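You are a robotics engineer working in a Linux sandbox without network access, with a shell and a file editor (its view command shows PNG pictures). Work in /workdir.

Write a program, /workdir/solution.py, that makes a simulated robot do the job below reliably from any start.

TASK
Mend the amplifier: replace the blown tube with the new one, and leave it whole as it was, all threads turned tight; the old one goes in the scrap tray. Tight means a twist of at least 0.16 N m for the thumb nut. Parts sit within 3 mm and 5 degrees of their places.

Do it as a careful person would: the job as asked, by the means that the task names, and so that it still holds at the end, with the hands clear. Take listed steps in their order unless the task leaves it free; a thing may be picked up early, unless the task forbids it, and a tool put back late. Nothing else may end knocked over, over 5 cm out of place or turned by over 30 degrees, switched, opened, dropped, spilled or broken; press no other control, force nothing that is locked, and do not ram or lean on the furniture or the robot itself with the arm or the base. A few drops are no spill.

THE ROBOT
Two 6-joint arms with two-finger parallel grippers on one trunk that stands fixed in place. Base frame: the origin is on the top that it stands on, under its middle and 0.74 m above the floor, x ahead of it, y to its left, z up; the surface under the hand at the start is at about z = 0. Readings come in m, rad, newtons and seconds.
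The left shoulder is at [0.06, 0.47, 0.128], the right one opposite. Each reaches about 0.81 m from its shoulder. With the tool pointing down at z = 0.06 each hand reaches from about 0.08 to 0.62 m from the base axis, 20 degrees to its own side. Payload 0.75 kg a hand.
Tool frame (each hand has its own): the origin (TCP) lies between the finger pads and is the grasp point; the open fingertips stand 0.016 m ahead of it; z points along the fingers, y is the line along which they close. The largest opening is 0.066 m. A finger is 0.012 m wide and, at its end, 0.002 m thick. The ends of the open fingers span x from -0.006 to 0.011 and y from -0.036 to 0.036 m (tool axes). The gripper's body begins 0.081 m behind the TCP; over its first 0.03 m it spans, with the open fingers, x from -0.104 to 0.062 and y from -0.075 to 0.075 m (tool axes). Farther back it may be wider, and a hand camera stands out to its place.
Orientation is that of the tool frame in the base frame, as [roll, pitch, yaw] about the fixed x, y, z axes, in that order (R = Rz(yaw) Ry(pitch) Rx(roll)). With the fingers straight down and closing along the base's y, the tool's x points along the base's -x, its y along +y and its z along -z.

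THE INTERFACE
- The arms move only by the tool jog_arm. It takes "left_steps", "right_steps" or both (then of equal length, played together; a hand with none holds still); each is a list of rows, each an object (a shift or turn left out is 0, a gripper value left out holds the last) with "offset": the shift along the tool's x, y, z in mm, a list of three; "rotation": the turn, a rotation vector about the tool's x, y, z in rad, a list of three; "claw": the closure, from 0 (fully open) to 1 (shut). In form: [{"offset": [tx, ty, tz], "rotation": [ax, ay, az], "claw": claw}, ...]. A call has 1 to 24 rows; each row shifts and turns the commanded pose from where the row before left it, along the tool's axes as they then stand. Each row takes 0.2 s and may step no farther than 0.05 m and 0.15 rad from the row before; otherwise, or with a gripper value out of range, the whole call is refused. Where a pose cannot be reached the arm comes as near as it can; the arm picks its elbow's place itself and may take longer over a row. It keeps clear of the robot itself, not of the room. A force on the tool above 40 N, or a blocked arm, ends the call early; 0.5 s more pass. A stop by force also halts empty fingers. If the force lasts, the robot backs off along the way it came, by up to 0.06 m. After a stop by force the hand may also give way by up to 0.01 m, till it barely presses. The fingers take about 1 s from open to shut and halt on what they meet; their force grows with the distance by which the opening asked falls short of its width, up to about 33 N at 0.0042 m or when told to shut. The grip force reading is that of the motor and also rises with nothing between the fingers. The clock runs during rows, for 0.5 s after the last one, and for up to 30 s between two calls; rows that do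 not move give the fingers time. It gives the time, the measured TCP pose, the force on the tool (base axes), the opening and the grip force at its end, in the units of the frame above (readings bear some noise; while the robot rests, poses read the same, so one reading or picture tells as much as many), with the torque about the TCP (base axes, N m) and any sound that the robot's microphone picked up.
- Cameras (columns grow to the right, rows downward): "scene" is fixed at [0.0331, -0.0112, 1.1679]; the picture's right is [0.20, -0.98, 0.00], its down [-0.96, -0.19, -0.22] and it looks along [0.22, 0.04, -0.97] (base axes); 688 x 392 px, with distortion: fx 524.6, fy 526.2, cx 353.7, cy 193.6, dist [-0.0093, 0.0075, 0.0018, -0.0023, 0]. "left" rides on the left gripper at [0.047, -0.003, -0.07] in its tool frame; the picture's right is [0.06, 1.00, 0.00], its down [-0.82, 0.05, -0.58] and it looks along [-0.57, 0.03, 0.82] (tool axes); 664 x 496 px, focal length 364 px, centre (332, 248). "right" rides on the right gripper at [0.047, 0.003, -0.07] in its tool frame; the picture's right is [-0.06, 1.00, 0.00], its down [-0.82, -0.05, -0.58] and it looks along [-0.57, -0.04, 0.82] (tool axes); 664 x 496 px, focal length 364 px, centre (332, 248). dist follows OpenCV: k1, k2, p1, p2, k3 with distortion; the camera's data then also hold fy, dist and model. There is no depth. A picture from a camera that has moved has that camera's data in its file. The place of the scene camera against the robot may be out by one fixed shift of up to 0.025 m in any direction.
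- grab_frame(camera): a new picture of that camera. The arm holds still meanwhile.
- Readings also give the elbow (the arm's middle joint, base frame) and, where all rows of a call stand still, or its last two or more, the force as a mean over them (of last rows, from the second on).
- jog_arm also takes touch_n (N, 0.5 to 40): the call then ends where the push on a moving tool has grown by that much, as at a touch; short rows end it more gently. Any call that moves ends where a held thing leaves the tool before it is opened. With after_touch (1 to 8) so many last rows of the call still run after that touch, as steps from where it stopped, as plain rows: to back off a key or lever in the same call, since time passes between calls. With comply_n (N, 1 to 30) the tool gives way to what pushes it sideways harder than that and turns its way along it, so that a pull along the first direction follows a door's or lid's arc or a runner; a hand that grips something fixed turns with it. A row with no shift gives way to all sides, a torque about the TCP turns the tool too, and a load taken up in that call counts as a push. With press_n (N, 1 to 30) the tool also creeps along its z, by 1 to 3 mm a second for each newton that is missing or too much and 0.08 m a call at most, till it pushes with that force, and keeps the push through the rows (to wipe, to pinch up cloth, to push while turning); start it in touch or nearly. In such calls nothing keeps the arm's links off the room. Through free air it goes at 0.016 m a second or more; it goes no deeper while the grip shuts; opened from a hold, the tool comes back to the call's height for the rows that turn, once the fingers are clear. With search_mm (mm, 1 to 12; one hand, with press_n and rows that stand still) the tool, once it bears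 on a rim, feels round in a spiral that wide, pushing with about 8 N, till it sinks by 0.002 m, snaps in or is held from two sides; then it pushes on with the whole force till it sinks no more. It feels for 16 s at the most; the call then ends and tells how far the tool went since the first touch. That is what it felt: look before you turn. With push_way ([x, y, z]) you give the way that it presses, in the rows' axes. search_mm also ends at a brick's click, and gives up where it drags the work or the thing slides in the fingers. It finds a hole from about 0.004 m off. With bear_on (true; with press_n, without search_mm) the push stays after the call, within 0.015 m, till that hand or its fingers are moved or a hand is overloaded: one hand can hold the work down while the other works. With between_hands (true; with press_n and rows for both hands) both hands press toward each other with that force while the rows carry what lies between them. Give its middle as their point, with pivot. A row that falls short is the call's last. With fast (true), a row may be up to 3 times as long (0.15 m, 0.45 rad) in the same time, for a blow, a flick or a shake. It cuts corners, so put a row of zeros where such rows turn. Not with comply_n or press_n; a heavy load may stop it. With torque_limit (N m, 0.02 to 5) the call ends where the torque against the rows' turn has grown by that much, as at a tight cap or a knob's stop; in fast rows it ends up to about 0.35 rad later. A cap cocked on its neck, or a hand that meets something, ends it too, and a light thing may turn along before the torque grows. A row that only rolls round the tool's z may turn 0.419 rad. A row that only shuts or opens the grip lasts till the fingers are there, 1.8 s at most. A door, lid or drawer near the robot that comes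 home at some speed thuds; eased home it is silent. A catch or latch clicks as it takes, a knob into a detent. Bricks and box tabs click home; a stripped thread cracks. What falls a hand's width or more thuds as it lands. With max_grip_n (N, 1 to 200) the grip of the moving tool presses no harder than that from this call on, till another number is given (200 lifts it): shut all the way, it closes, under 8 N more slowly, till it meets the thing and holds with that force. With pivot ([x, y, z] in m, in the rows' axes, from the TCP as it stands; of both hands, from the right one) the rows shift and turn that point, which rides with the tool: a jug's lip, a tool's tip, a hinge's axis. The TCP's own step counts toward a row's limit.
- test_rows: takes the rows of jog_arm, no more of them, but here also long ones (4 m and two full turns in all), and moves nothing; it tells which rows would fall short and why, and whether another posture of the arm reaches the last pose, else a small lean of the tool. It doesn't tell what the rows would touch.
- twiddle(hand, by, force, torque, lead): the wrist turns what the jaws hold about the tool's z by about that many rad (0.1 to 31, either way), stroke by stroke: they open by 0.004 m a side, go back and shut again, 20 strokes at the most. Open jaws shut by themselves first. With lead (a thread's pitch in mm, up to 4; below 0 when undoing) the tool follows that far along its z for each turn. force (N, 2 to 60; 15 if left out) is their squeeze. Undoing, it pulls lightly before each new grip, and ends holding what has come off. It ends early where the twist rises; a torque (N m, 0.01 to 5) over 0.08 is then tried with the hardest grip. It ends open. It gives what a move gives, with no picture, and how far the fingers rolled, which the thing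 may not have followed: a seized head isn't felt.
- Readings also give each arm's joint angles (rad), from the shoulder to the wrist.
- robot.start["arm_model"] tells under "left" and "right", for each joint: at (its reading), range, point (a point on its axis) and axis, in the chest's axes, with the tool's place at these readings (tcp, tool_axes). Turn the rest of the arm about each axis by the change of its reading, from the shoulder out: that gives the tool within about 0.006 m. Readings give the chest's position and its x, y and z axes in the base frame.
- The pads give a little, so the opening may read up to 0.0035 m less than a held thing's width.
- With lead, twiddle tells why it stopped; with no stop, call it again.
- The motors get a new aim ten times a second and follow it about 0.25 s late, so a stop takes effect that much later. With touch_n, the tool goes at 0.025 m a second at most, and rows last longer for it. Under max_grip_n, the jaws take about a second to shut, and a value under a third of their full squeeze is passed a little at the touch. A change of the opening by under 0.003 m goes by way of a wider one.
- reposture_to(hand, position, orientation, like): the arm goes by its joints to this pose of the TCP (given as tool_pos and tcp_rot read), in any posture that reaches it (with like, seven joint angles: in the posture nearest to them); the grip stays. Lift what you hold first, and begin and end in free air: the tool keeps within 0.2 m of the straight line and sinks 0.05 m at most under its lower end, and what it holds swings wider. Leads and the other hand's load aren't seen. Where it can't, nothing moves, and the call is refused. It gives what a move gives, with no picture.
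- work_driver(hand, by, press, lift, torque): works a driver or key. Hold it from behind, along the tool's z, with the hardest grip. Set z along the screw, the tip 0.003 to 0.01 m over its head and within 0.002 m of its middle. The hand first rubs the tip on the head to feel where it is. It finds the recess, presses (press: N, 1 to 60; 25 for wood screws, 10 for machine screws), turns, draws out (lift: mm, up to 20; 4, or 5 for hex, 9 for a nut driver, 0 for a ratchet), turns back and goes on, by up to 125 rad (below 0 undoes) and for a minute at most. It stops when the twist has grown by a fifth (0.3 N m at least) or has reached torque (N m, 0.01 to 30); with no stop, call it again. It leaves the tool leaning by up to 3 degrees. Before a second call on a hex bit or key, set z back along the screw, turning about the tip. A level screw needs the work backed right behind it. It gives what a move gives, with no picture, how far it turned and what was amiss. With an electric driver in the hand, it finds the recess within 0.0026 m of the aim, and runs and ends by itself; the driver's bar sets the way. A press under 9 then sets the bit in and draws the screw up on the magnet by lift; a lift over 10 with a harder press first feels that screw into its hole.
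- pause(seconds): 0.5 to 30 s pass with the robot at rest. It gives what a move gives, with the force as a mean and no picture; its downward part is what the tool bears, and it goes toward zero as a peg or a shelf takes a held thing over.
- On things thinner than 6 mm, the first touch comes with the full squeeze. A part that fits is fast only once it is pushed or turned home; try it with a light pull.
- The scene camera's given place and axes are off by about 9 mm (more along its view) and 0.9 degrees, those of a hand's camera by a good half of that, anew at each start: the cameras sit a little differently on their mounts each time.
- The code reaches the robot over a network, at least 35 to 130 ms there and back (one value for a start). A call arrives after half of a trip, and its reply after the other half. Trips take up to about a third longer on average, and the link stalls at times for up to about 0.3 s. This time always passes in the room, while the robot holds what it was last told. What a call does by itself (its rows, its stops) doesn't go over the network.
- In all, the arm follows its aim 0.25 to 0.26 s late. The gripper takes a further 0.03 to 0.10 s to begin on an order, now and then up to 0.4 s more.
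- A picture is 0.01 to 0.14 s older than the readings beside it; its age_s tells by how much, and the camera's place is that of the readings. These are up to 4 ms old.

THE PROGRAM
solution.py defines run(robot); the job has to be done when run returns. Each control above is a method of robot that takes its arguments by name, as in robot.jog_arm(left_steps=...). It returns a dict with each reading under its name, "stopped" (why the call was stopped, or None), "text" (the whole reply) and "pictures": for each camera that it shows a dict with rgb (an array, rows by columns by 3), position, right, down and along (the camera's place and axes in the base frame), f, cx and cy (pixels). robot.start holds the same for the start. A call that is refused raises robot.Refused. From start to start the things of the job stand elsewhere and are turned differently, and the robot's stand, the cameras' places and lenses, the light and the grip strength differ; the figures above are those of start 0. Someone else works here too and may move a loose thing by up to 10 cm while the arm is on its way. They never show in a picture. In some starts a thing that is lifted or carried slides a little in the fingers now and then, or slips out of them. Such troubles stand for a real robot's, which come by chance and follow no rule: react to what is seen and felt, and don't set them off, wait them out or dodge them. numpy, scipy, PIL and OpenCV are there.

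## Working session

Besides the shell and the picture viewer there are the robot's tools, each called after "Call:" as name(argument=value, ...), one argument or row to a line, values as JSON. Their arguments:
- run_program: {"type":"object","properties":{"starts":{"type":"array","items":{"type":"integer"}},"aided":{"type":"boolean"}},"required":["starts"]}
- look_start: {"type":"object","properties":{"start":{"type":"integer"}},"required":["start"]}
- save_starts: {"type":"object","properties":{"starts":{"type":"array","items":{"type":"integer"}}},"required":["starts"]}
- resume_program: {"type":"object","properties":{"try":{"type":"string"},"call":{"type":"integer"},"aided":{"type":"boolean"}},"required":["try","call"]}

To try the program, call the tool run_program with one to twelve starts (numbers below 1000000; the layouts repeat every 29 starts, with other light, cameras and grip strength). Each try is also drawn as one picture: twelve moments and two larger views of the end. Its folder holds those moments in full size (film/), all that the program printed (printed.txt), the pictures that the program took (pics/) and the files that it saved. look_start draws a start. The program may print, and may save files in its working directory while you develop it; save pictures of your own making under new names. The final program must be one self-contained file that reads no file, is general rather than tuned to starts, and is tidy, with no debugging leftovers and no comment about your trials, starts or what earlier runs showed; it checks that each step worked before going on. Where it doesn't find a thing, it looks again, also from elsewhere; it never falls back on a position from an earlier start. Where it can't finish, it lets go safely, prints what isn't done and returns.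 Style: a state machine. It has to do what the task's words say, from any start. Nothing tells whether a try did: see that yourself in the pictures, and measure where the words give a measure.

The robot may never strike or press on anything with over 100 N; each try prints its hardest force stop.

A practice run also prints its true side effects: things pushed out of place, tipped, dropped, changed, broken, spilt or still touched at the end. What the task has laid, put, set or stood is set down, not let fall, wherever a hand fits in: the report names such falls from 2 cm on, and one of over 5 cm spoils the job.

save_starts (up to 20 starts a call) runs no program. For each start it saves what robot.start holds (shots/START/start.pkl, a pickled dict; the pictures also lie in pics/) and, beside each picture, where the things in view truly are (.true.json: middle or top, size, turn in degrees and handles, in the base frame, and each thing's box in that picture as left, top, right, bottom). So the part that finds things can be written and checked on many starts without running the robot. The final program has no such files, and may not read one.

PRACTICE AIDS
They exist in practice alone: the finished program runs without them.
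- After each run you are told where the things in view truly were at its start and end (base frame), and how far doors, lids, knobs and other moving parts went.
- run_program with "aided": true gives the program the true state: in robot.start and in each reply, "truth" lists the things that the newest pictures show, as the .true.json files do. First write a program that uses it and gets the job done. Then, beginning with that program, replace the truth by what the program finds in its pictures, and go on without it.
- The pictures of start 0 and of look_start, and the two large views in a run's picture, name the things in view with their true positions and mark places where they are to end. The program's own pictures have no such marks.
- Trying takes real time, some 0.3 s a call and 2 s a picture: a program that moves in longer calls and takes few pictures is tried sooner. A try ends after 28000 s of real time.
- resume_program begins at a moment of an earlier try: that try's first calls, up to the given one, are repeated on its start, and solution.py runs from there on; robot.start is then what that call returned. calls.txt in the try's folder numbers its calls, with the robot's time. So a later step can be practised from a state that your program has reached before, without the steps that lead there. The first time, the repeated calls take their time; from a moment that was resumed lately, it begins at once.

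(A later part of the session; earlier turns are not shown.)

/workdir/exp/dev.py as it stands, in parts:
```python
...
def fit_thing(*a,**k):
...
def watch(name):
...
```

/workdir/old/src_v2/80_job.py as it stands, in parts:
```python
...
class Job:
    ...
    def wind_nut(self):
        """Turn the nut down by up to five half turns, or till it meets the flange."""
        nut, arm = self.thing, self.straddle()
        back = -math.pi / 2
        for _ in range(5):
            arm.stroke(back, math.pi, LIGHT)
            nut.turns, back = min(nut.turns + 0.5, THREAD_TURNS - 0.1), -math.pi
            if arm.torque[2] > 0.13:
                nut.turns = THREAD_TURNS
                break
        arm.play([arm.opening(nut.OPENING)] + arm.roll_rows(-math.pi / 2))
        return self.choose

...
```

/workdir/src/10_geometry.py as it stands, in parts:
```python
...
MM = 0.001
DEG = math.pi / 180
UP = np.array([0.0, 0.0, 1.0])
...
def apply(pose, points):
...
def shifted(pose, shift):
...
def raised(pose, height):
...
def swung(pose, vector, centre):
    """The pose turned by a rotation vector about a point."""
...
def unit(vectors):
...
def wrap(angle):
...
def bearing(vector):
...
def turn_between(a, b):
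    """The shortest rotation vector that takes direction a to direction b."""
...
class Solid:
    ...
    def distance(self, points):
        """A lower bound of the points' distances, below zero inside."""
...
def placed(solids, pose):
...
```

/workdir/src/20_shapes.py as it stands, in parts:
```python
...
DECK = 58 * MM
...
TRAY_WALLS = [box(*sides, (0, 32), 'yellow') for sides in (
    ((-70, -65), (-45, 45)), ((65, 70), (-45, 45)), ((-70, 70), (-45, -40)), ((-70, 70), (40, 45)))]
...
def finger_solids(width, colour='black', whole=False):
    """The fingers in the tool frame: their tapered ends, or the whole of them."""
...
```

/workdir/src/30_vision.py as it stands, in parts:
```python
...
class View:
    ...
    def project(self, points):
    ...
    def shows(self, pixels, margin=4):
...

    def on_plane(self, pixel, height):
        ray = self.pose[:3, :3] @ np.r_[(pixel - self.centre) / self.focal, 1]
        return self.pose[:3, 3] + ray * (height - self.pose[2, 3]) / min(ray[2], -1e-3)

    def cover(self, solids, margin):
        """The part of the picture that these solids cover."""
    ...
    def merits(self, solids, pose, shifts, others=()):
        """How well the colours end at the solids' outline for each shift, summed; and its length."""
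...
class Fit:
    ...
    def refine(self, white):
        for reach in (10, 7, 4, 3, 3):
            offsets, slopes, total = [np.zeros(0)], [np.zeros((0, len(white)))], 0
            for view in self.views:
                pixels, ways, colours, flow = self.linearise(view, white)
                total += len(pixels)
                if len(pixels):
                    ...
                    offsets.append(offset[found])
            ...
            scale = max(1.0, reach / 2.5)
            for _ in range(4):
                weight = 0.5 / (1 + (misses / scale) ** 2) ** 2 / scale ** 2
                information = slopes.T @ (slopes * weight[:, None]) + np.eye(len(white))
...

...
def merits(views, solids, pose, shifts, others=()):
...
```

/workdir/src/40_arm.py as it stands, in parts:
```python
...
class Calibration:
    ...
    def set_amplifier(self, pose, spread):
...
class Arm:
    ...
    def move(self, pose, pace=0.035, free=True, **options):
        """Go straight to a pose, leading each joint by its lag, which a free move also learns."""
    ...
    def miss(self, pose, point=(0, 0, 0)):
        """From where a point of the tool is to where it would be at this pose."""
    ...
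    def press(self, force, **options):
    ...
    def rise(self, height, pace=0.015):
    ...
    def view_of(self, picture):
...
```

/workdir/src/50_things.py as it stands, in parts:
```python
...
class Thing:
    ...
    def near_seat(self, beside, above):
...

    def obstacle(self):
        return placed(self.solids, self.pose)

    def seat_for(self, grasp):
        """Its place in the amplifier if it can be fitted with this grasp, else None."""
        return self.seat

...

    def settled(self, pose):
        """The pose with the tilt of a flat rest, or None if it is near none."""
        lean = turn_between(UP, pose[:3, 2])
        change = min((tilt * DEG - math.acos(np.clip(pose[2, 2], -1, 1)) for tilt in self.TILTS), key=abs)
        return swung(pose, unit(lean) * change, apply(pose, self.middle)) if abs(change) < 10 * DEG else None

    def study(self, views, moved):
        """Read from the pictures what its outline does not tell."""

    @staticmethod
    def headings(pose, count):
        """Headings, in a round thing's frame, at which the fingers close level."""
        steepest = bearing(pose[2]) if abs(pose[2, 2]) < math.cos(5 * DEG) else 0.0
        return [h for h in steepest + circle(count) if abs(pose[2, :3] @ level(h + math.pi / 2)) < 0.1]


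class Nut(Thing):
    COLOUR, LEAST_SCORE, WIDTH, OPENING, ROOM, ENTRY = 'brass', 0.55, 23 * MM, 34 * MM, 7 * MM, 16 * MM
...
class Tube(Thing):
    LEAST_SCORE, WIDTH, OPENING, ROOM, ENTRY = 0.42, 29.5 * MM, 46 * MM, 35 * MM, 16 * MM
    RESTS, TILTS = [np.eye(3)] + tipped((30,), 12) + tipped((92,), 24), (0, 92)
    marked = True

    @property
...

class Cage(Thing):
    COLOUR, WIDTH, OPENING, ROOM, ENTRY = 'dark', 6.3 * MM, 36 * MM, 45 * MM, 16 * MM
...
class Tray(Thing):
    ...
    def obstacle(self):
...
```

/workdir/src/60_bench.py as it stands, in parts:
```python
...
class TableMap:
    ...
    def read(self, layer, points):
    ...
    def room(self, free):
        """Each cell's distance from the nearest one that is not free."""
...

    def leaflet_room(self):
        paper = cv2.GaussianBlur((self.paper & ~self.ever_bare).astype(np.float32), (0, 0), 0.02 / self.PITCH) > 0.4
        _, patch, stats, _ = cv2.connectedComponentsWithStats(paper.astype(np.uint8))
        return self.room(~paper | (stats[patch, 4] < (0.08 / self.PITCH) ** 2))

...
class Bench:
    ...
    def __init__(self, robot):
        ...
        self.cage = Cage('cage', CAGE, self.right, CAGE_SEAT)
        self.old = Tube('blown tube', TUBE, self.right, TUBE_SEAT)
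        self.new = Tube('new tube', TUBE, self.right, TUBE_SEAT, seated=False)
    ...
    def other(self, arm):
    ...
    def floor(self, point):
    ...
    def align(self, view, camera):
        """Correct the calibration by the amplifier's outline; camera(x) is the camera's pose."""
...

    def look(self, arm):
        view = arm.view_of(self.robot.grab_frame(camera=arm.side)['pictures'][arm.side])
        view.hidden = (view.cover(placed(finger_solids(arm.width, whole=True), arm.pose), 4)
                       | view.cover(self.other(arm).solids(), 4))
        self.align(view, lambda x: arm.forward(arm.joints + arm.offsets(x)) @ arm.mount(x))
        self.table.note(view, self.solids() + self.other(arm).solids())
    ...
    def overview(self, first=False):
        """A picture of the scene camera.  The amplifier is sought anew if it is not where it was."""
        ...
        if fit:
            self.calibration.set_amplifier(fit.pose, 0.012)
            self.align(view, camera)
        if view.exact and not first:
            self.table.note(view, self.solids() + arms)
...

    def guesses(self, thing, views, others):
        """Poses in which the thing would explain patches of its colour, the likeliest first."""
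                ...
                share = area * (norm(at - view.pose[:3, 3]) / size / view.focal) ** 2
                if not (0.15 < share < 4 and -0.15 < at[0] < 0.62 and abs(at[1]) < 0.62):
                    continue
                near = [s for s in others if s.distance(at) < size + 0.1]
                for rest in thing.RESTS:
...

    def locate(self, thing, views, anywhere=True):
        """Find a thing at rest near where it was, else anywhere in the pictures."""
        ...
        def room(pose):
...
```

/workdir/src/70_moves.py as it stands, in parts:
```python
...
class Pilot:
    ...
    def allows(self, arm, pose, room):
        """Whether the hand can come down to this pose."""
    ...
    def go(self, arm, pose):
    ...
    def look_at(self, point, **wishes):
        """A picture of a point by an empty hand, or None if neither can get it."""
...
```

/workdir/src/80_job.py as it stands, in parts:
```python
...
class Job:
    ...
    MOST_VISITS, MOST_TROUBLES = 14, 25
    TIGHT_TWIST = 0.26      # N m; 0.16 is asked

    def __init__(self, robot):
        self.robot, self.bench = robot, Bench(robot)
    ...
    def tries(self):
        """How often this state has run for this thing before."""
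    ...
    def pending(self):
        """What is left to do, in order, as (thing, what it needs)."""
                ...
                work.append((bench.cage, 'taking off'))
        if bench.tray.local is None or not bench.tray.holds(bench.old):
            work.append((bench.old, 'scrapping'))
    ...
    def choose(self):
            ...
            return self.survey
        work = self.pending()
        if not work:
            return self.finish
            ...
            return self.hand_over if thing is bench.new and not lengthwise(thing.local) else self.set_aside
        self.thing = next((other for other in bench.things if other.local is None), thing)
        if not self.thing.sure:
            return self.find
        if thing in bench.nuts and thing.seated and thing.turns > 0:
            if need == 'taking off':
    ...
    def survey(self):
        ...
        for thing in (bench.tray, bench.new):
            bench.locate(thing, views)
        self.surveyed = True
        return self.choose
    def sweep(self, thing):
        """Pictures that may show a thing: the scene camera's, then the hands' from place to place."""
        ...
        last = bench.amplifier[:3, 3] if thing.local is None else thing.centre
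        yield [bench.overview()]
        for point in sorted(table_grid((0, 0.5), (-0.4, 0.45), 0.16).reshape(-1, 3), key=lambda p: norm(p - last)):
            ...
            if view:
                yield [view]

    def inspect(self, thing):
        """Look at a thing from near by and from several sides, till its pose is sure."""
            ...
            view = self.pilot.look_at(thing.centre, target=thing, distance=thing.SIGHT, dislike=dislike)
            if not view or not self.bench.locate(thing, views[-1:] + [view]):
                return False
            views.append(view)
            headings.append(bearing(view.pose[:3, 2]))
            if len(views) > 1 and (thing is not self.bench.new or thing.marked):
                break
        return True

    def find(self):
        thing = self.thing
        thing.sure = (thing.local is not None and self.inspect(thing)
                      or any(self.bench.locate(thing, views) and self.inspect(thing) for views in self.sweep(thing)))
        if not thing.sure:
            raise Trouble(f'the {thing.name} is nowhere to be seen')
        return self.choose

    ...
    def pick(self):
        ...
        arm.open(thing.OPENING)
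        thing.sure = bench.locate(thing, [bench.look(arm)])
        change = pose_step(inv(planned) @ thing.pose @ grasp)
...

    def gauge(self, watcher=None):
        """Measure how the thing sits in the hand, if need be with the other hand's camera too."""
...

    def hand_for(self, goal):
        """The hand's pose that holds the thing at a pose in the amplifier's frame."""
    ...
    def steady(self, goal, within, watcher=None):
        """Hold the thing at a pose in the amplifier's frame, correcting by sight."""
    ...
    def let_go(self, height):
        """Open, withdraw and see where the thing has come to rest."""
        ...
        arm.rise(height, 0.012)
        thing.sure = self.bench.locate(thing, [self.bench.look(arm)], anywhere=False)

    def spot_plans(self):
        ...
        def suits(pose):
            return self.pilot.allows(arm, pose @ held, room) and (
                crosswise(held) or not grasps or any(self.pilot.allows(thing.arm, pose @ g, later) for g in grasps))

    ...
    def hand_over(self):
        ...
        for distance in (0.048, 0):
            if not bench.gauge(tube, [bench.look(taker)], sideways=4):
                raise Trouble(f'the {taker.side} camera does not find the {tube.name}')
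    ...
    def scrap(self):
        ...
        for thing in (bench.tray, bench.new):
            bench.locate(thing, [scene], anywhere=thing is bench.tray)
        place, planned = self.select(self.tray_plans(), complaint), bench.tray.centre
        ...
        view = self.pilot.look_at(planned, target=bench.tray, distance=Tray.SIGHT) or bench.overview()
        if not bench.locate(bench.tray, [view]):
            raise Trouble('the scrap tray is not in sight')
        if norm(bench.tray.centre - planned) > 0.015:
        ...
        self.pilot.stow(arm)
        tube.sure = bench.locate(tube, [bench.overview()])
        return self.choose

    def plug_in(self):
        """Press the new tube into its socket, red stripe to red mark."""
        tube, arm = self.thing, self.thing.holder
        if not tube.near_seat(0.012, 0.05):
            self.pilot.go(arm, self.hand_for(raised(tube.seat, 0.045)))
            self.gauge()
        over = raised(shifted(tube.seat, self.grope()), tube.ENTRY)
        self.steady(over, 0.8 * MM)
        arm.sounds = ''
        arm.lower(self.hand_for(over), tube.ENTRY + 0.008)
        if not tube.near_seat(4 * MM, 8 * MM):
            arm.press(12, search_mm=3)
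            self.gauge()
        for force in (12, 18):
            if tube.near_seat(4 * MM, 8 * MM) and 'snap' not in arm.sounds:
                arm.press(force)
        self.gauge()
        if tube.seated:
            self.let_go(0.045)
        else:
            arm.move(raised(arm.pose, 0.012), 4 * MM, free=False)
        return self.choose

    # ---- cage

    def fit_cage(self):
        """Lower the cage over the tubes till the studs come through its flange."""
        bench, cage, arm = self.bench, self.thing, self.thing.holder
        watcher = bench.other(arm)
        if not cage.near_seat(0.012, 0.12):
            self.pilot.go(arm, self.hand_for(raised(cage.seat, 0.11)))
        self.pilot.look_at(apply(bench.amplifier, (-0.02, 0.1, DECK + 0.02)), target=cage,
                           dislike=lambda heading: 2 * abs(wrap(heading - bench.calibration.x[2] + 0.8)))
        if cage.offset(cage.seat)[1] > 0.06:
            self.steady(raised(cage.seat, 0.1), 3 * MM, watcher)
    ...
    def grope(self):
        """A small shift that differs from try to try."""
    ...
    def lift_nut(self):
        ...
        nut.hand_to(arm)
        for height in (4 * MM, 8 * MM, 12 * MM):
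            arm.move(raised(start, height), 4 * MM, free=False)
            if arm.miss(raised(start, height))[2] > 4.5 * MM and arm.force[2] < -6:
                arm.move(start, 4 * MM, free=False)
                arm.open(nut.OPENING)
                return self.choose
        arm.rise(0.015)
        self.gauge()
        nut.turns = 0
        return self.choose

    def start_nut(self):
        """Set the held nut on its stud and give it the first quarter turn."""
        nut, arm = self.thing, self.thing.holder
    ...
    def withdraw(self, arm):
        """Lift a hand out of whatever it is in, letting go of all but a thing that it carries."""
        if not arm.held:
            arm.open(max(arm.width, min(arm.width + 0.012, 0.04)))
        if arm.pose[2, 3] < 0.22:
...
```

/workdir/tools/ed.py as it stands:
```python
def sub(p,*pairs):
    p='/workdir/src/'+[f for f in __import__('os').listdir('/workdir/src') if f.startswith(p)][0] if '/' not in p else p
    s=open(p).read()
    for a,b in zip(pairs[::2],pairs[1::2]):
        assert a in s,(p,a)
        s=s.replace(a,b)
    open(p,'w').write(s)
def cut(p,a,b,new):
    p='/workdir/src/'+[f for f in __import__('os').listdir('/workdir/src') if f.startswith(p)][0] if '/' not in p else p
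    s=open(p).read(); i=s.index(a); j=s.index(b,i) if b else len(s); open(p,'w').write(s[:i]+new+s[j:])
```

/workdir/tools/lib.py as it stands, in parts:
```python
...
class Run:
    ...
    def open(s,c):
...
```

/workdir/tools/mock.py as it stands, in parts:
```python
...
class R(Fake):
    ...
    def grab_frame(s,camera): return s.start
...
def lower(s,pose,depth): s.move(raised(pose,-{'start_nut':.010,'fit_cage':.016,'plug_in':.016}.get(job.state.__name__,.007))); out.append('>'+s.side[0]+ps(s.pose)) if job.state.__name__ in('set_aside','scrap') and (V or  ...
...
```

View /workdir/view/a.png

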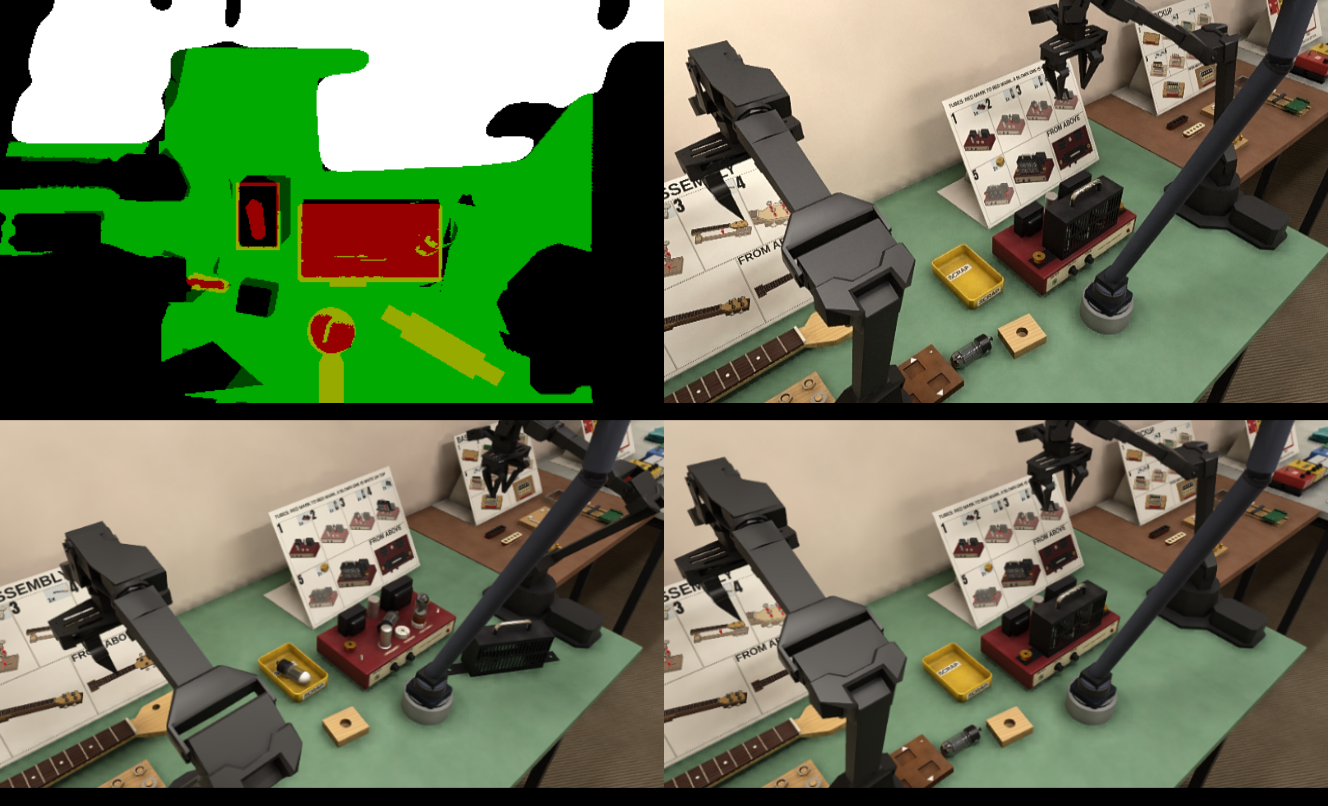

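```bash
cd /workdir; tools/seg '023*121' 20 92 | grep -v 'look/align 0.[789]' | cut -c1-230
```

```text
#20 t41 l 5 | [214.2 466.5 280.1][-0.8 -2.1] hd 0.5 F[-0 0 0] Tz-0.03 w66.1
#21   f16 overview/align 0.70 n149 chi0.3
#21   locate scrap tray: ok f21 0.68/0.79 n92 of6 [94.3 236.3 -0.1][-0.5 -0.1] yaw -1.0 d0.0mm 0.0deg 
#21   locate new tube: ok f24 0.65/0.55 n50 of6 [-265.7 122.1 0.9][0.0 0.1] yaw 0.2 d0.0mm 0.0deg unmarked TRUE-est[-0.3 -0.1 -1.9] yaw 209 tilt 0
=== #21 undo_nut left nut
#22 t60 l 17 | [301.0 -99.9 111.0][-15.5 -0.9] hd -90.4 F[-4 8 -1] Tz0.04 w66.1
#23 t62 l 1 | [301.1 -100.1 112.0][-15.4 -0.9] hd -90.4 F[-4 7 -2] Tz0.03 w33.8
#24   locate left nut: ok f30 0.88/0.53 n60 of1 [0.0 125.5 59.3][0.0 -0.2] yaw -89.4 d0.8mm 0.6deg TRUE-est[0.0 0.5 1.2] yaw 0 tilt 0
#25 t64 l 5 | [301.4 -102.7 80.1][-14.8 -0.4] hd -90.0 F[1 -3 1] Tz0.01 w33.8
#26 t65 l 3 | [296.8 -103.2 76.9][-14.6 0.3] hd -89.9 F[-0 1 -0] Tz0.00 w33.8
#27 t66 l 3 | [298.1 -103.8 81.3][-14.9 -0.1] hd -90.0 F[3 -5 0] Tz0.00 w33.8
#28 t69 l 11 g=200 | [299.2 -103.1 81.9][-14.9 -0.2] hd -0.8 F[-1 4 -0] Tz-0.01 w25.1
#29 t75 l 19 g=10 | [319.9 -92.9 81.8][-14.6 -0.9] hd -87.6 F[2 -5 2] Tz-0.01 w8.0 stopped in row 17 (left hand): the held thing left the tool
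!!! TROUBLE the left hand was stopped: stopped in row 17 (left hand): the held thing left the tool
=== #29 recover left nut
#30 t77 l 1 | [322.2 -92.1 80.3][-14.5 -1.2] hd -87.4 F[4 -7 2] Tz0.03 w20.1
#31 t79 l 8 | [321.8 -90.9 112.3][-15.4 -1.6] hd -87.6 F[5 -9 1] Tz-0.02 w20.1
#32 t80 r 1 | [216.4 -469.4 280.6][0.7 -1.0] hd -0.2 F[-0 -0 -1] Tz0.02 w66.1
#33   f31 overview/align 0.76 n105 chi0.2
=== #33 undo_nut left nut
#34 t81 l 3 | [296.6 -104.2 116.7][-16.3 -0.8] hd -90.2 F[-2 6 -2] Tz0.04 w20.1
#35 t82 l 1 | [296.7 -104.3 115.2][-16.3 -0.8] hd -90.3 F[4 -5 2] Tz-0.03 w34.2
#36   locate left nut: ok f33 0.84/0.61 n57 of1 [0.0 125.5 59.3][-0.1 -0.1] yaw -88.7 d0.1mm 0.8deg TRUE-est[-0.0 0.5 1.2] yaw 47 tilt 0
#37 t84 l 6 | [298.9 -103.4 87.6][-15.5 -0.1] hd -90.2 F[-4 8 -1] Tz0.02 w34.2
#38 t86 l 3 | [298.8 -102.1 80.0][-14.9 0.0] hd -90.1 F[-2 4 -1] Tz0.04 w34.2
#39 t87 l 3 | [298.3 -104.2 82.2][-15.2 -0.1] hd -90.3 F[2 -5 2] Tz0.00 w34.2
#40 t92 l 15 g=10 | [291.7 -104.7 80.6][-14.7 0.5] hd -1.1 F[-4 6 -1] Tz0.01 w23.6
#41 t97 l 19 g=10 | [296.8 -103.9 82.9][-14.9 0.1] hd -0.9 F[-3 7 -0] Tz-0.03 w23.9
#42 t104 l 19 g=10 | [296.9 -104.1 81.8][-15.0 0.1] hd -1.0 F[0 -1 2] Tz-0.01 w23.9
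#43 t109 l 19 g=10 | [296.3 -104.3 81.5][-15.0 0.2] hd -1.0 F[-3 4 0] Tz-0.01 w23.9
#44 t115 l 19 g=10 | [295.2 -104.8 81.2][-14.9 0.3] hd -1.2 F[-1 1 -0] Tz-0.03 w23.9
#45 t120 l 19 g=10 | [295.2 -104.7 80.9][-15.0 0.3] hd -1.2 F[-3 4 -0] Tz-0.04 w23.6
#46 t122 l 5 | [296.6 -104.5 81.6][-15.1 0.1] hd -89.9 F[0 -0 0] Tz0.02 w33.8
=== #46 undo_nut left nut
#47   locate left nut: ok f35 0.70/0.55 n49 of1 [-0.2 125.5 62.4][-0.3 0.1] yaw -90.1 d3.1mm 1.4deg TRUE-est[0.2 0.5 1.1] yaw 20 tilt 0
#48 t124 l 4 | [297.4 -103.8 83.6][-14.9 0.1] hd -90.4 F[-2 4 -0] Tz0.02 w33.8
#49 t129 l 15 g=10 | [299.5 -102.6 86.9][-14.9 0.0] hd -0.7 F[-0 -0 3] Tz-0.04 w23.9
#50 t134 l 19 g=10 | [297.1 -103.2 84.3][-14.8 0.2] hd -0.9 F[0 -1 -0] Tz-0.04 w23.9
#51 t140 l 19 g=10 | [298.0 -103.6 83.9][-15.0 0.2] hd -0.9 F[2 -6 5] Tz-0.06 w23.9
#52 t146 l 19 g=10 | [298.0 -103.2 88.1][-15.0 0.2] hd -1.0 F[-0 1 2] Tz-0.02 w23.9
#53 t152 l 19 g=10 | [297.1 -104.2 84.6][-15.1 0.1] hd -0.8 F[-3 5 -1] Tz0.00 w23.9
#54 t154 l 5 | [297.1 -104.5 85.3][-15.2 0.1] hd -90.3 F[1 -2 0] Tz-0.02 w33.8
=== #54 lift_nut left nut
#55   locate left nut: ok f37 0.90/0.57 n63 of1 [-0.2 125.6 64.8][-0.1 0.2] yaw -90.3 d2.4mm 0.2deg TRUE-est[0.2 0.4 0.7] yaw 200 tilt 0
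#56 t156 l 3 | [296.7 -104.3 87.6][-15.0 0.4] hd -90.3 F[-0 1 0] Tz0.01 w33.8
#57 t157 l 3 | [298.2 -104.2 86.0][-14.9 -0.1] hd -90.3 F[-2 5 -2] Tz0.03 w33.8
#58 t161 l 11 g=20 | [297.7 -103.1 85.1][-14.8 -0.0] hd -90.8 F[-2 7 1] Tz0.01 w22.4
#59 t162 l 2 g=200 | [297.7 -103.1 85.1][-14.8 -0.0] hd -90.8 F[-3 6 0] Tz0.00 w22.0
#60 t163 l 4 | [297.8 -103.4 86.4][-14.9 -0.1] hd -90.8 F[4 -8 3] Tz-0.01 w22.0
#61 t164 l 3 | [297.6 -103.0 85.1][-14.3 0.2] hd -90.9 F[2 -8 0] Tz0.02 w22.0
#62 t166 l 6 | [297.6 -103.1 85.7][-14.4 0.2] hd -90.6 F[6 -17 -1] Tz-0.01 w22.0
#63 t167 l 3 | [297.4 -102.6 86.1][-13.4 0.6] hd -90.6 F[5 -11 0] Tz0.01 w22.0
#64   gauge left nut: ok f39 0.78/0.41 n36 of1 [-0.3 125.7 65.2][-0.3 0.6] yaw -90.1 d1.0mm 1.4deg TRUE-est[0.2 0.3 0.3] yaw -68 tilt 0
=== #64 set_aside left nut
#65   f40 overview/align 0.74 n96 chi0.3
#66 t170 l 4 | [297.3 -102.9 86.3][-13.8 0.5] hd -90.6 F[11 -26 0] Tz-0.03 w22.0
#67 t170 l 5 | [305.7 -89.6 88.3][-13.2 0.4] hd -91.4 F[-5 17 0] Tz-0.15 w3.8 stopped in row 2 (left hand): the force on the tool passed its limit at 40 N (the readings are from after the stop)
!!! TROUBLE the left nut left the fingers
=== #67 recover left nut
#68 t173 l 1 | [315.1 -88.4 84.0][-13.6 -0.1] hd -90.3 F[6 -7 2] Tz0.02 w16.0
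#69 t175 l 8 | [305.3 -99.5 114.5][-16.2 -0.8] hd -90.9 F[3 -6 0] Tz-0.03 w16.0
#70 t176 r 1 | [216.3 -469.8 280.0][0.7 -0.9] hd -0.4 F[-1 -0 -1] Tz0.02 w66.1
#71   f41 overview/align 0.76 n104 chi0.3
=== #71 find left nut
#72 t178 l 5 | [299.1 -58.7 182.0][-15.4 2.6] hd -101.4 F[3 -6 0] Tz0.01 w16.0
#73 t179 l 1 | [299.1 -58.2 182.2][-15.4 2.6] hd -101.4 F[1 -0 0] Tz-0.01 w66.1
#74   locate left nut: ok f43 0.93/0.74 n38 of1 [0.0 128.0 68.1][0.3 -0.1] yaw -91.0 d13.7mm 0.6deg TRUE-est[1.0 -2.0 -2.6] yaw 256 tilt 0
#75 t184 l 17 | [206.4 467.2 267.0][-2.7 0.1] hd 0.2 F[-0 -0 0] Tz0.00 w66.1
#76 t187 r 12 | [293.0 -115.5 276.0][-1.0 -0.2] hd 60.0 F[-2 -4 -3] Tz0.02 w66.1
#77 t188 r 5 | [294.3 -112.1 183.3][-0.6 0.2] hd 59.6 F[2 2 0] Tz0.03 w66.1
#78   f44 look/align 1.00 n106 chi0.7
#78   locate left nut: ok f45 0.88/0.85 n73 of1 [-0.1 126.1 66.0][0.2 -0.0] yaw -91.2 d2.8mm 0.2deg TRUE-est[1.1 -0.1 -0.5] yaw 256 tilt 0
=== #78 pick left nut
#79 t191 r 5 | [293.4 -112.9 282.6][-0.3 0.0] hd 59.9 F[-3 -3 -2] Tz-0.01 w66.1
#80 t194 r 12 | [220.6 -466.4 279.4][0.9 -1.1] hd 0.2 F[1 0 -0] Tz-0.02 w66.1
#81 t198 l 17 | [286.1 -110.9 116.6][-11.9 -11.5] hd -46.2 F[1 -4 1] Tz0.03 w66.1
#82 t199 l 1 | [286.2 -110.6 118.1][-11.8 -11.6] hd -46.2 F[-2 6 -2] Tz0.00 w33.8
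#83   locate left nut: ok f47 0.97/0.81 n66 of1 [-0.0 126.0 65.4][-0.1 0.0] yaw -90.6 d0.6mm 0.6deg TRUE-est[1.0 -0.1 0.1] yaw 256 tilt 0
#84 t200 l 3 | [288.3 -110.9 112.1][-12.2 -10.8] hd -46.6 F[-2 -1 5] Tz-0.16 w33.8
#85 t202 l 3 | [288.1 -110.7 107.6][-12.1 -10.4] hd -47.0 F[-2 -2 7] Tz-0.27 w33.8
#86 t203 l 4 | [288.5 -109.8 98.9][-12.0 -10.6] hd -46.9 F[-6 6 5] Tz-0.19 w33.8
#87 t204 l 3 | [289.2 -109.6 98.7][-12.3 -10.7] hd -46.5 F[-8 9 8] Tz-0.22 w33.8
#88 t205 l 4 | [289.1 -109.4 97.7][-12.3 -10.7] hd -46.4 F[-6 4 11] Tz-0.19 w33.8
!!! TROUBLE the hand does not get down to the left nut
=== #88 recover left nut
#89 t206 l 1 | [290.5 -105.8 88.1][-10.9 -10.1] hd -46.5 F[-5 1 7] Tz-0.30 w39.9
#90 t208 l 8 | [315.3 -92.9 101.0][-10.0 -10.6] hd -43.0 F[4 -9 0] Tz-0.01 w39.9
#91 t209 r 1 | [219.7 -465.9 279.2][1.0 -0.9] hd 0.4 F[1 0 0] Tz0.00 w66.1
#92   f48 overview/align 0.76 n99 chi0.1
=== #92 pick left nut
```

```bash
cd /workdir
cat > /tmp/e.py <<'EOF'
exec(open('/workdir/tools/ed.py').read())
# ---- things
cut('50',"    def settled(self, pose):","    def study(self, views, moved):\n        \"\"\"Read",'''    def settled(self, pose):
        """The pose with the tilt of a flat rest, and on the table if near it; None if it leans on something."""
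        lean = turn_between(UP, pose[:3, 2])
        change = min((tilt * DEG - math.acos(np.clip(pose[2, 2], -1, 1)) for tilt in self.TILTS), key=abs)
        pose = swung(pose, unit(lean) * change, apply(pose, self.middle))
        gap = apply(pose, self.points)[:, 2].min()
        return raised(pose, -gap * (gap < 8 * MM)) if abs(change) < 10 * DEG else None

    def twins(self, pose):
        """Poses that are easily mistaken for this one."""
        return []

    def resembles(self, view, pose):
        """Whether the colours inside the outline suit."""
        return True

''')
sub('50',"0.42, 29.5 * MM","0.48, 29.5 * MM","""    def study(self, views, moved):
        \"\"\"Turn the pose""","""    def twins(self, pose):
        return [swung(pose, UP * math.pi, apply(pose, self.middle))] if abs(pose[2, 2]) < 0.2 else []

    def resembles(self, view, pose):
        dome = view.cover([self.solids[-1].moved(pose)], 0) > view.hidden
        return dome.any() and (view.maps['white'][dome].mean() > 0.24) == self.MILKY

    def study(self, views, moved):
        \"\"\"Turn the pose""","    marked = True\n","    MILKY = False\n    marked = True           # whether the stripe's side is known\n",
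"class Cage(Thing):","""class BlownTube(Tube):
    MILKY = True


class Cage(Thing):""",
"""    def obstacle(self):
        return placed(TRAY_WALLS, self.pose)
""","""    def obstacle(self):
        return placed(TRAY_WALLS, self.pose)

    def study(self, views, moved):
        self.pose = self.settled(self.pose)
""")
# ---- bench
sub('60',"Tube('blown tube'","BlownTube('blown tube'",
"""        return self.room(~paper | (stats[patch, 4] < (0.08 / self.PITCH) ** 2))""",
"""        paper &= stats[patch, 4] > (0.08 / self.PITCH) ** 2
        return self.room(~paper & (abs(self.grid).max(2) < 0.64))""",
"    def leaflet_room(self):\n","    def leaflet_room(self):\n        \"\"\"Each cell's distance from the leaflets and from the unknown at the map's rim.\"\"\"\n",
"""    def look(self, arm):
        view = arm.view_of(self.robot.grab_frame(camera=arm.side)['pictures'][arm.side])
        view.hidden = (view.cover(placed(finger_solids(arm.width, whole=True), arm.pose), 4)
                       | view.cover(self.other(arm).solids(), 4))
""","""    def look(self, arm, at_other_hand=False):
        view = arm.view_of(self.robot.grab_frame(camera=arm.side)['pictures'][arm.side])
        view.hidden = view.cover(placed(finger_solids(arm.width, whole=True), arm.pose)
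                                 + ([] if at_other_hand else self.other(arm).solids()), 4)
""",
"""            self.calibration.set_amplifier(fit.pose, 0.012)
            self.align(view, camera)
""","""            apart = [(thing, thing.pose) for thing in self.things
                     if thing.local is not None and not thing.holder and not self.floor(thing.centre)]
            self.calibration.set_amplifier(fit.pose, 0.012)
            self.align(view, camera)
            for thing, pose in apart:
                thing.pose = pose
""",
"def guesses(self, thing, views, others):","def guesses(self, thing, views, others, within):",
"""                if not (0.15 < share < 4 and -0.15 < at[0] < 0.62 and abs(at[1]) < 0.62):
                    continue
""","""                strayed = thing.local is not None and norm((at - thing.centre)[:2]) > within + size / 2
                if strayed or not (0.15 < share < 4 and -0.15 < at[0] < 0.56 and abs(at[1]) < 0.56):
                    continue
""")
cut('60',"    def locate(self","    def gauge(",'''    def stands_out(self, thing, pose, view, others):
        """Whether most of the thing is in the picture, with the table or known things round it."""
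        solids, scale = placed(thing.solids, pose), view.focal / norm(pose[:3, 3] - view.pose[:3, 3])
        ring = view.cover(solids, int(3 + 0.012 * scale)) > view.cover(solids, int(1 + 4 * MM * scale)) + view.hidden
        return (view.share(apply(pose, thing.points)) > 0.5 and ring.any() and thing.resembles(view, pose)
                and np.maximum(view.maps['green'], view.cover(others, 1))[ring].mean() > 0.6)

    def locate(self, thing, views, within=0.0):
        """Find a thing at rest where it was, or within this distance of there."""
        others, found = self.solids(thing), []

        def weigh(guess, moved):
            flat, shown = thing.settled(guess), views
            start, turns = (guess, (6, 6, 8)) if flat is None else (flat, (1, 1, 6))
            if len(views) > 3:
                shown = sorted(views, key=lambda view: view.merits(thing.solids, start, np.zeros((1, 3)), others))[-3:]
            fit = fit_thing(shown, thing.solids, start, turns, (4, 4, 2), others)
            if fit.score < thing.LEAST_SCORE or fit.merit < 0.2 + 0.1 * moved or fit.count < 12:
                return
            if not moved or (min(s.distance(apply(fit.pose, thing.middle)) for s in others) > 0
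                             and any(self.stands_out(thing, fit.pose, view, others) for view in shown)):
                found.append((fit.score + fit.merit + 0.1 * (start[2, 2] > 0.99) - 0.12 * moved, fit, moved))

        if thing.local is not None:
            weigh(thing.pose, False)
            for twin in thing.twins(thing.pose):
                weigh(twin, True)
        if within and not any(fit.score > 0.8 for _, fit, _ in found):
            for guess in self.guesses(thing, views, others, within):
                weigh(guess, True)
        if found:
            _, fit, moved = max(found, key=lambda entry: entry[0])
            thing.pose = fit.pose
            thing.study(views, moved)
        return bool(found)

''')
sub('30',"""    def on_plane(self""","""    def share(self, points):
        return self.shows(self.project(points)).mean()

    def on_plane(self""")
# ---- job
sub('80',"""    TIGHT_TWIST = 0.26      # N m; 0.16 is asked
""","""    TIGHT_TWIST = 0.26      # N m; 0.16 is asked
    STRAY = 0.12            # how far a loose thing may have been moved
""",
"""        if bench.tray.local is None or not""","""        if bench.tray.local is None or not""",
"""        work = self.pending()
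        if not work:""","""        self.thing = next((thing for thing in bench.things if thing.local is None), None)
        if self.thing:
            return self.find
        work = self.pending()
        if not work:""",
"""        self.thing = next((other for other in bench.things if other.local is None), thing)
        if not self.thing.sure:
            return self.find
        if thing in bench.nuts and thing.seated and thing.turns > 0:""","""        if not thing.sure:
            return self.find
        if thing in bench.nuts and thing.seated:""",
"            bench.locate(thing, views)\n","            bench.locate(thing, views, math.inf)\n",
"self.bench.locate(thing, views[-1:] + [view]):\n                return False\n            views.append(view)\n            headings.append(bearing(view.pose[:3, 2]))\n            if len(views) > 1 and (thing is not self.bench.new or thing.marked):\n                break\n        return True",
"XXX",
"            if not view or not XXX","""            if not view:
                break
            headings.append(bearing(view.pose[:3, 2]))
            if self.bench.locate(thing, views[-1:] + [view], 0.02 if views else self.STRAY):
                views.append(view)
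            if len(headings) > len(views) + 1 or len(views) > 1 and (thing is not self.bench.new or thing.marked):
                break
        return len(views) > 1""",
"        for _ in range(4):\n            view = self.pilot.look_at(thing.centre","        for _ in range(5):\n            view = self.pilot.look_at(thing.centre",
"""        thing.sure = (thing.local is not None and self.inspect(thing)
                      or any(self.bench.locate(thing, views) and self.inspect(thing) for views in self.sweep(thing)))""",
"""        thing.sure = thing.local is not None and self.inspect(thing) or any(
            self.bench.locate(thing, [view], math.inf) and self.inspect(thing) for view in self.sweep(thing))""",
"yield [bench.overview()]","yield bench.overview()","                yield [view]\n","                yield view\n",
"thing.sure = bench.locate(thing, [bench.look(arm)])","thing.sure = bench.locate(thing, [bench.look(arm)], self.STRAY * (not thing.seated))",
", anywhere=False)",")",
"[bench.look(taker)], sideways=4","[bench.look(taker, at_other_hand=True)], sideways=4",
"            bench.locate(thing, [scene], anywhere=thing is bench.tray)","            bench.locate(thing, [scene], self.STRAY)",
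"""        if not bench.locate(bench.tray, [view]):
""","""        if not bench.locate(bench.tray, [view], self.STRAY):
            bench.tray.local = None
""",
"""        tube.sure = bench.locate(tube, [bench.overview()])
""","""        lying = turn_between(tube.pose[:3, 2], tube.pose[:3, 2] * [1, 1, 0])
        tube.pose = swung(tube.pose, lying, apply(tube.pose, UP * 0.012))
        tube.sure = bench.locate(tube, [bench.overview()], 0.05)
""")
cut('80',"        for height in (4 * MM, 8 * MM, 12 * MM):","    def start_nut",'''        for height in (4 * MM, 8 * MM, 12 * MM):
            arm.move(raised(start, height), 4 * MM, free=False)
            if arm.miss(raised(start, height))[2] > (4.5 * MM if arm.force[2] < -6 else 7 * MM):
                break
        if self.bench.gauge(nut, [self.bench.look(arm)]) and not nut.near_seat(8 * MM, 0.01):
            nut.turns = 0
            arm.rise(0.015)
        else:
            arm.move(start, 4 * MM, free=False)
            arm.open(nut.OPENING)
        return self.choose

''')
sub('80',"""        if not arm.held:
            arm.open(max(""","""        if not arm.held or arm.held.seated:
            arm.open(max(""")
cut('80',"    def plug_in","    # ---- cage",'''    def plug_in(self):
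        """Press the new tube into its socket, red stripe to red mark.  The other hand watches later tries."""
        bench, tube, arm = self.bench, self.thing, self.thing.holder
        if not tube.near_seat(0.012, 0.05):
            self.pilot.go(arm, self.hand_for(raised(tube.seat, 0.045)))
            self.gauge()
        over = raised(shifted(tube.seat, self.grope()), tube.ENTRY)
        watcher = self.watch((-0.02, 0, DECK + 0.04), 0.8) if self.tries > 1 else None
        self.steady(over, 0.8 * MM, watcher)
        arm.sounds = ''
        arm.lower(self.hand_for(over), tube.ENTRY + 0.008)
        if self.tries and not tube.near_seat(4 * MM, 8 * MM):
            arm.press(12, search_mm=3)
            self.gauge(watcher)
        for force in (12, 18):
            if tube.near_seat(4 * MM, 8 * MM) and 'snap' not in arm.sounds:
                arm.press(force)
        self.gauge(watcher)
        if tube.seated:
            self.let_go(0.045)
        else:
            arm.move(raised(arm.pose, 0.012), 4 * MM, free=False)
        return self.choose

''')
sub('80',"""        watcher = bench.other(arm)
""","","""        self.pilot.look_at(apply(bench.amplifier, (-0.02, 0.1, DECK + 0.02)), target=cage,
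                           dislike=lambda heading: 2 * abs(wrap(heading - bench.calibration.x[2] + 0.8)))
""","""        watcher = self.watch((-0.02, 0.1, DECK + 0.02), 0.8)
""","bench, cage, arm = self.bench, self.thing, self.thing.holder","cage, arm = self.thing, self.thing.holder",
"""watches later tries.\"\"\"
        bench, tube, arm = self.bench, self.thing, self.thing.holder""","""watches later tries.\"\"\"
        tube, arm = self.thing, self.thing.holder""",
"    def hand_for(self, goal):","""    def watch(self, point):
        \"\"\"The free hand, its camera set on a point of the amplifier from the front left; or None.\"\"\"
        amplifier = self.bench.amplifier
        view = self.pilot.look_at(apply(amplifier, point), target=self.thing,
                                  dislike=lambda heading: 2 * abs(wrap(heading - bearing(amplifier[:, 0]) + 0.8)))
        return view and self.bench.other(self.thing.holder)

    def hand_for(self, goal):""","0.04), 0.8)","0.04))","0.02), 0.8)","0.02))",
"return self.pilot.allows(arm, pose @ held, room) and (\n","return self.pilot.allows(arm, raised(pose, 3 * MM) @ held, room) and (\n")
EOF
python3 /tmp/e.py 2>&1 | tail -3; grep -n 'anywhere\|view = self.gauge\|return view\b\|= self.steady' src/* tools/mock.py exp/dev.py; cat tools/mock.py; cat tools/mock2
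```

```text
src/30_vision.py:204:        return view.pixels(seen), unit((normals @ camera[:3, :3])[:, :2]), colours, flow
src/40_arm.py:296:        return view
src/60_bench.py:114:        return view
src/60_bench.py:141:        return view
src/80_job.py:216:        return view and self.bench.other(self.thing.holder)
src/80_job.py:227:            view = self.gauge(watcher)
src/80_job.py:231:        return view
tools/mock.py:33:def locate(b,th,views,anywhere=True):
exec(open('/workdir/tools/lib.py').read())
import time,types,traceback
class R(Fake):
    class Refused(Exception): pass
    n=0
    def grab_frame(s,camera): return s.start
def play(s,rows,may_stop=False,**o):
    job.robot.n+=1
    for r in rows:
        assert norm(r.get('offset',0))<50.01 and norm(r.get('rotation',0))<(.15 if 'offset' in r else .419),r
        if 'claw' in r: s.width=job.thing.WIDTH if r['claw']==1 else (1-r['claw'])*.066
    assert len(rows)<=24 or not o
    s.joints=s.aim.copy(); s.torque=np.array([0,0,.3*(getattr(job.thing,'turns',0)>5.5)]); s.force=np.zeros(3)
    lee=min((s.joints-s.LOWEST).min(),(s.HIGHEST-s.joints).min())
    if lee<-.05: out.append('LIMIT%.2f in %s'%(lee,job.state.__name__))
Arm.play=play; Lag.lead=lambda s,w:np.zeros(6); Arm.see_fingers=lambda s,v:True; Arm.view_of=lambda s,p:None
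def lower(s,pose,depth): s.move(raised(pose,-{'start_nut':.010,'fit_cage':.016,'plug_in':.016}.get(job.state.__name__,.007))); out.append('>'+s.side[0]+ps(s.pose)) if job.state.__name__ in('set_aside','scrap') and (V or 'nut' not in job.thing.name or s.pose[2,3]<.05) else 0
Arm.lower=lower
_g=Arm.grip
def grip(s): _g(s); out.append('<'+s.side[0]+ps(s.pose)) if V or job.thing.name=='new tube' else 0
Arm.grip=grip
Bench.look=lambda b,arm:types.SimpleNamespace(exact=True,pose=arm.pose@arm.mount())
_ov=Bench.overview
def ov(b,first=False):
    if first:
        _ov(b,True); b.new.pose=NEW; b.tray.pose=TR; v=_ov(b); b.new.local=b.tray.local=None
        err=np.subtract(T['tube cage']['centre'][:2],b.calibration.x[:2]); b.calibration.x[:3]=*T['tube cage']['centre'][:2],0
        for n in('bare','ever_bare','paper'): setattr(b.table,n,np.roll(getattr(b.table,n),np.round(err/b.table.PITCH).astype(int),(0,1)))
        g=b.table.grid; a=g-b.amplifier[:3,3]
        b.table.bare|=(a[...,0]<.14)&(a[...,1]<.17)&(a[...,1]>-.46)&(g[...,0]>-.03)&(norm(g-[.06,-.47,0],axis=-1)>.12)
    return types.SimpleNamespace(exact=True)
Bench.overview=ov
def locate(b,th,views,anywhere=True):
    if th.local is None: th.pose=NEW if th is b.new else TR
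    if th in b.nuts and th.near_seat(.004,.01): th.local=raised(th.seat,(6-th.turns)*MM)
    return True
Job.finish=lambda s:[s.pilot.stow(a) for a in s.bench.arms] and None
Bench.locate=locate; Bench.gauge=lambda *a,**k:True
if '-w' in sys.argv:
    _t=Pilot.travel
    def tr(s,arm,goal):
        try: _t(s,arm,goal)
        except Trouble:
            print(arm.side); why(arm,arm.pose,arm.held,load=arm.held); why(arm,goal,arm.held,load=arm.held); print('other',ps(s.bench.other(arm).pose))
            room=s.bench.clearance(arm,arm.held,load=arm.held)
            for way in list(s.ways(arm,goal,lambda p:False))[::2]:
                J=[arm.inverse(p) for p in (arm.pose,*way)]; P=[p for a,b in zip(J,J[1:]) for p in arm.between(a,b,.02)]
                w=min(P,key=room); print('%.0f lee %.2f'%(room(w)/MM,min(arm.leeway(p,arm.PASSABLE) for p in P)),end=' '); why(arm,w,arm.held,load=arm.held)
            raise
    Pilot.travel=tr
V='-v' in sys.argv; rng=np.random.default_rng(int(os.environ.get('SEED',0)))
for s in [int(a) for a in sys.argv[1:] if a[0]!='-'] or range(29):
    d=pickle.load(open(f'shots/{s}/start.pkl','rb')); T={t['name']:t for t in json.load(open(f'shots/{s}/pics/000_scene.true.json'))['things']}
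    n=T['new tube']; rot=turn(UP*(n['yaw']+90)*DEG)
    if '-r' in sys.argv: rot=turn(UP*rng.uniform(0,7))
    if n['tilt']>5: rot=turn(level({4:-96,8:0,18:20,27:15}[s]*DEG+math.pi/2+('-r' in sys.argv and s!=8)*rng.uniform(0,7))*n['tilt']*DEG)@rot
    NEW=frame(rot,n['centre']-rot[:,2]*.043); TR=flat_pose(*T['scrap tray inside']['top'][:2],0)
    print0=print; job=Job(R(d)); out=[]
    if '-o' in sys.argv:
        for i in (3,21): job.bench.calibration.x[i:i+6]=rng.normal(0,1.7*DEG,6)
    0; t=time.time(); slow=(0,'')
    while job.state:
        t1=time.time(); nm=job.state.__name__; k=len(job.troubles); job.step(); slow=max(slow,(round(time.time()-t1),nm))
        if job.troubles[k:]: out.append('!!'+nm+':'+job.troubles[-1]); break
    print(s,*out,'calls',job.robot.n,'%.0fs'%(time.time()-t),slow)
if 'X' in os.environ: exec(os.environ['X'])
#!/bin/bash
cd /workdir; OMP_NUM_THREADS=1 python3 tools/mock.py $(seq 0 13) "$@" > /tmp/m1 2>&1 &  OMP_NUM_THREADS=1 python3 tools/mock.py $(seq 14 28) "$@" > /tmp/m2 2>&1; wait; cat /tmp/m1 /tmp/m2 | sed 's/, /,/g' | cut -c1-300
```

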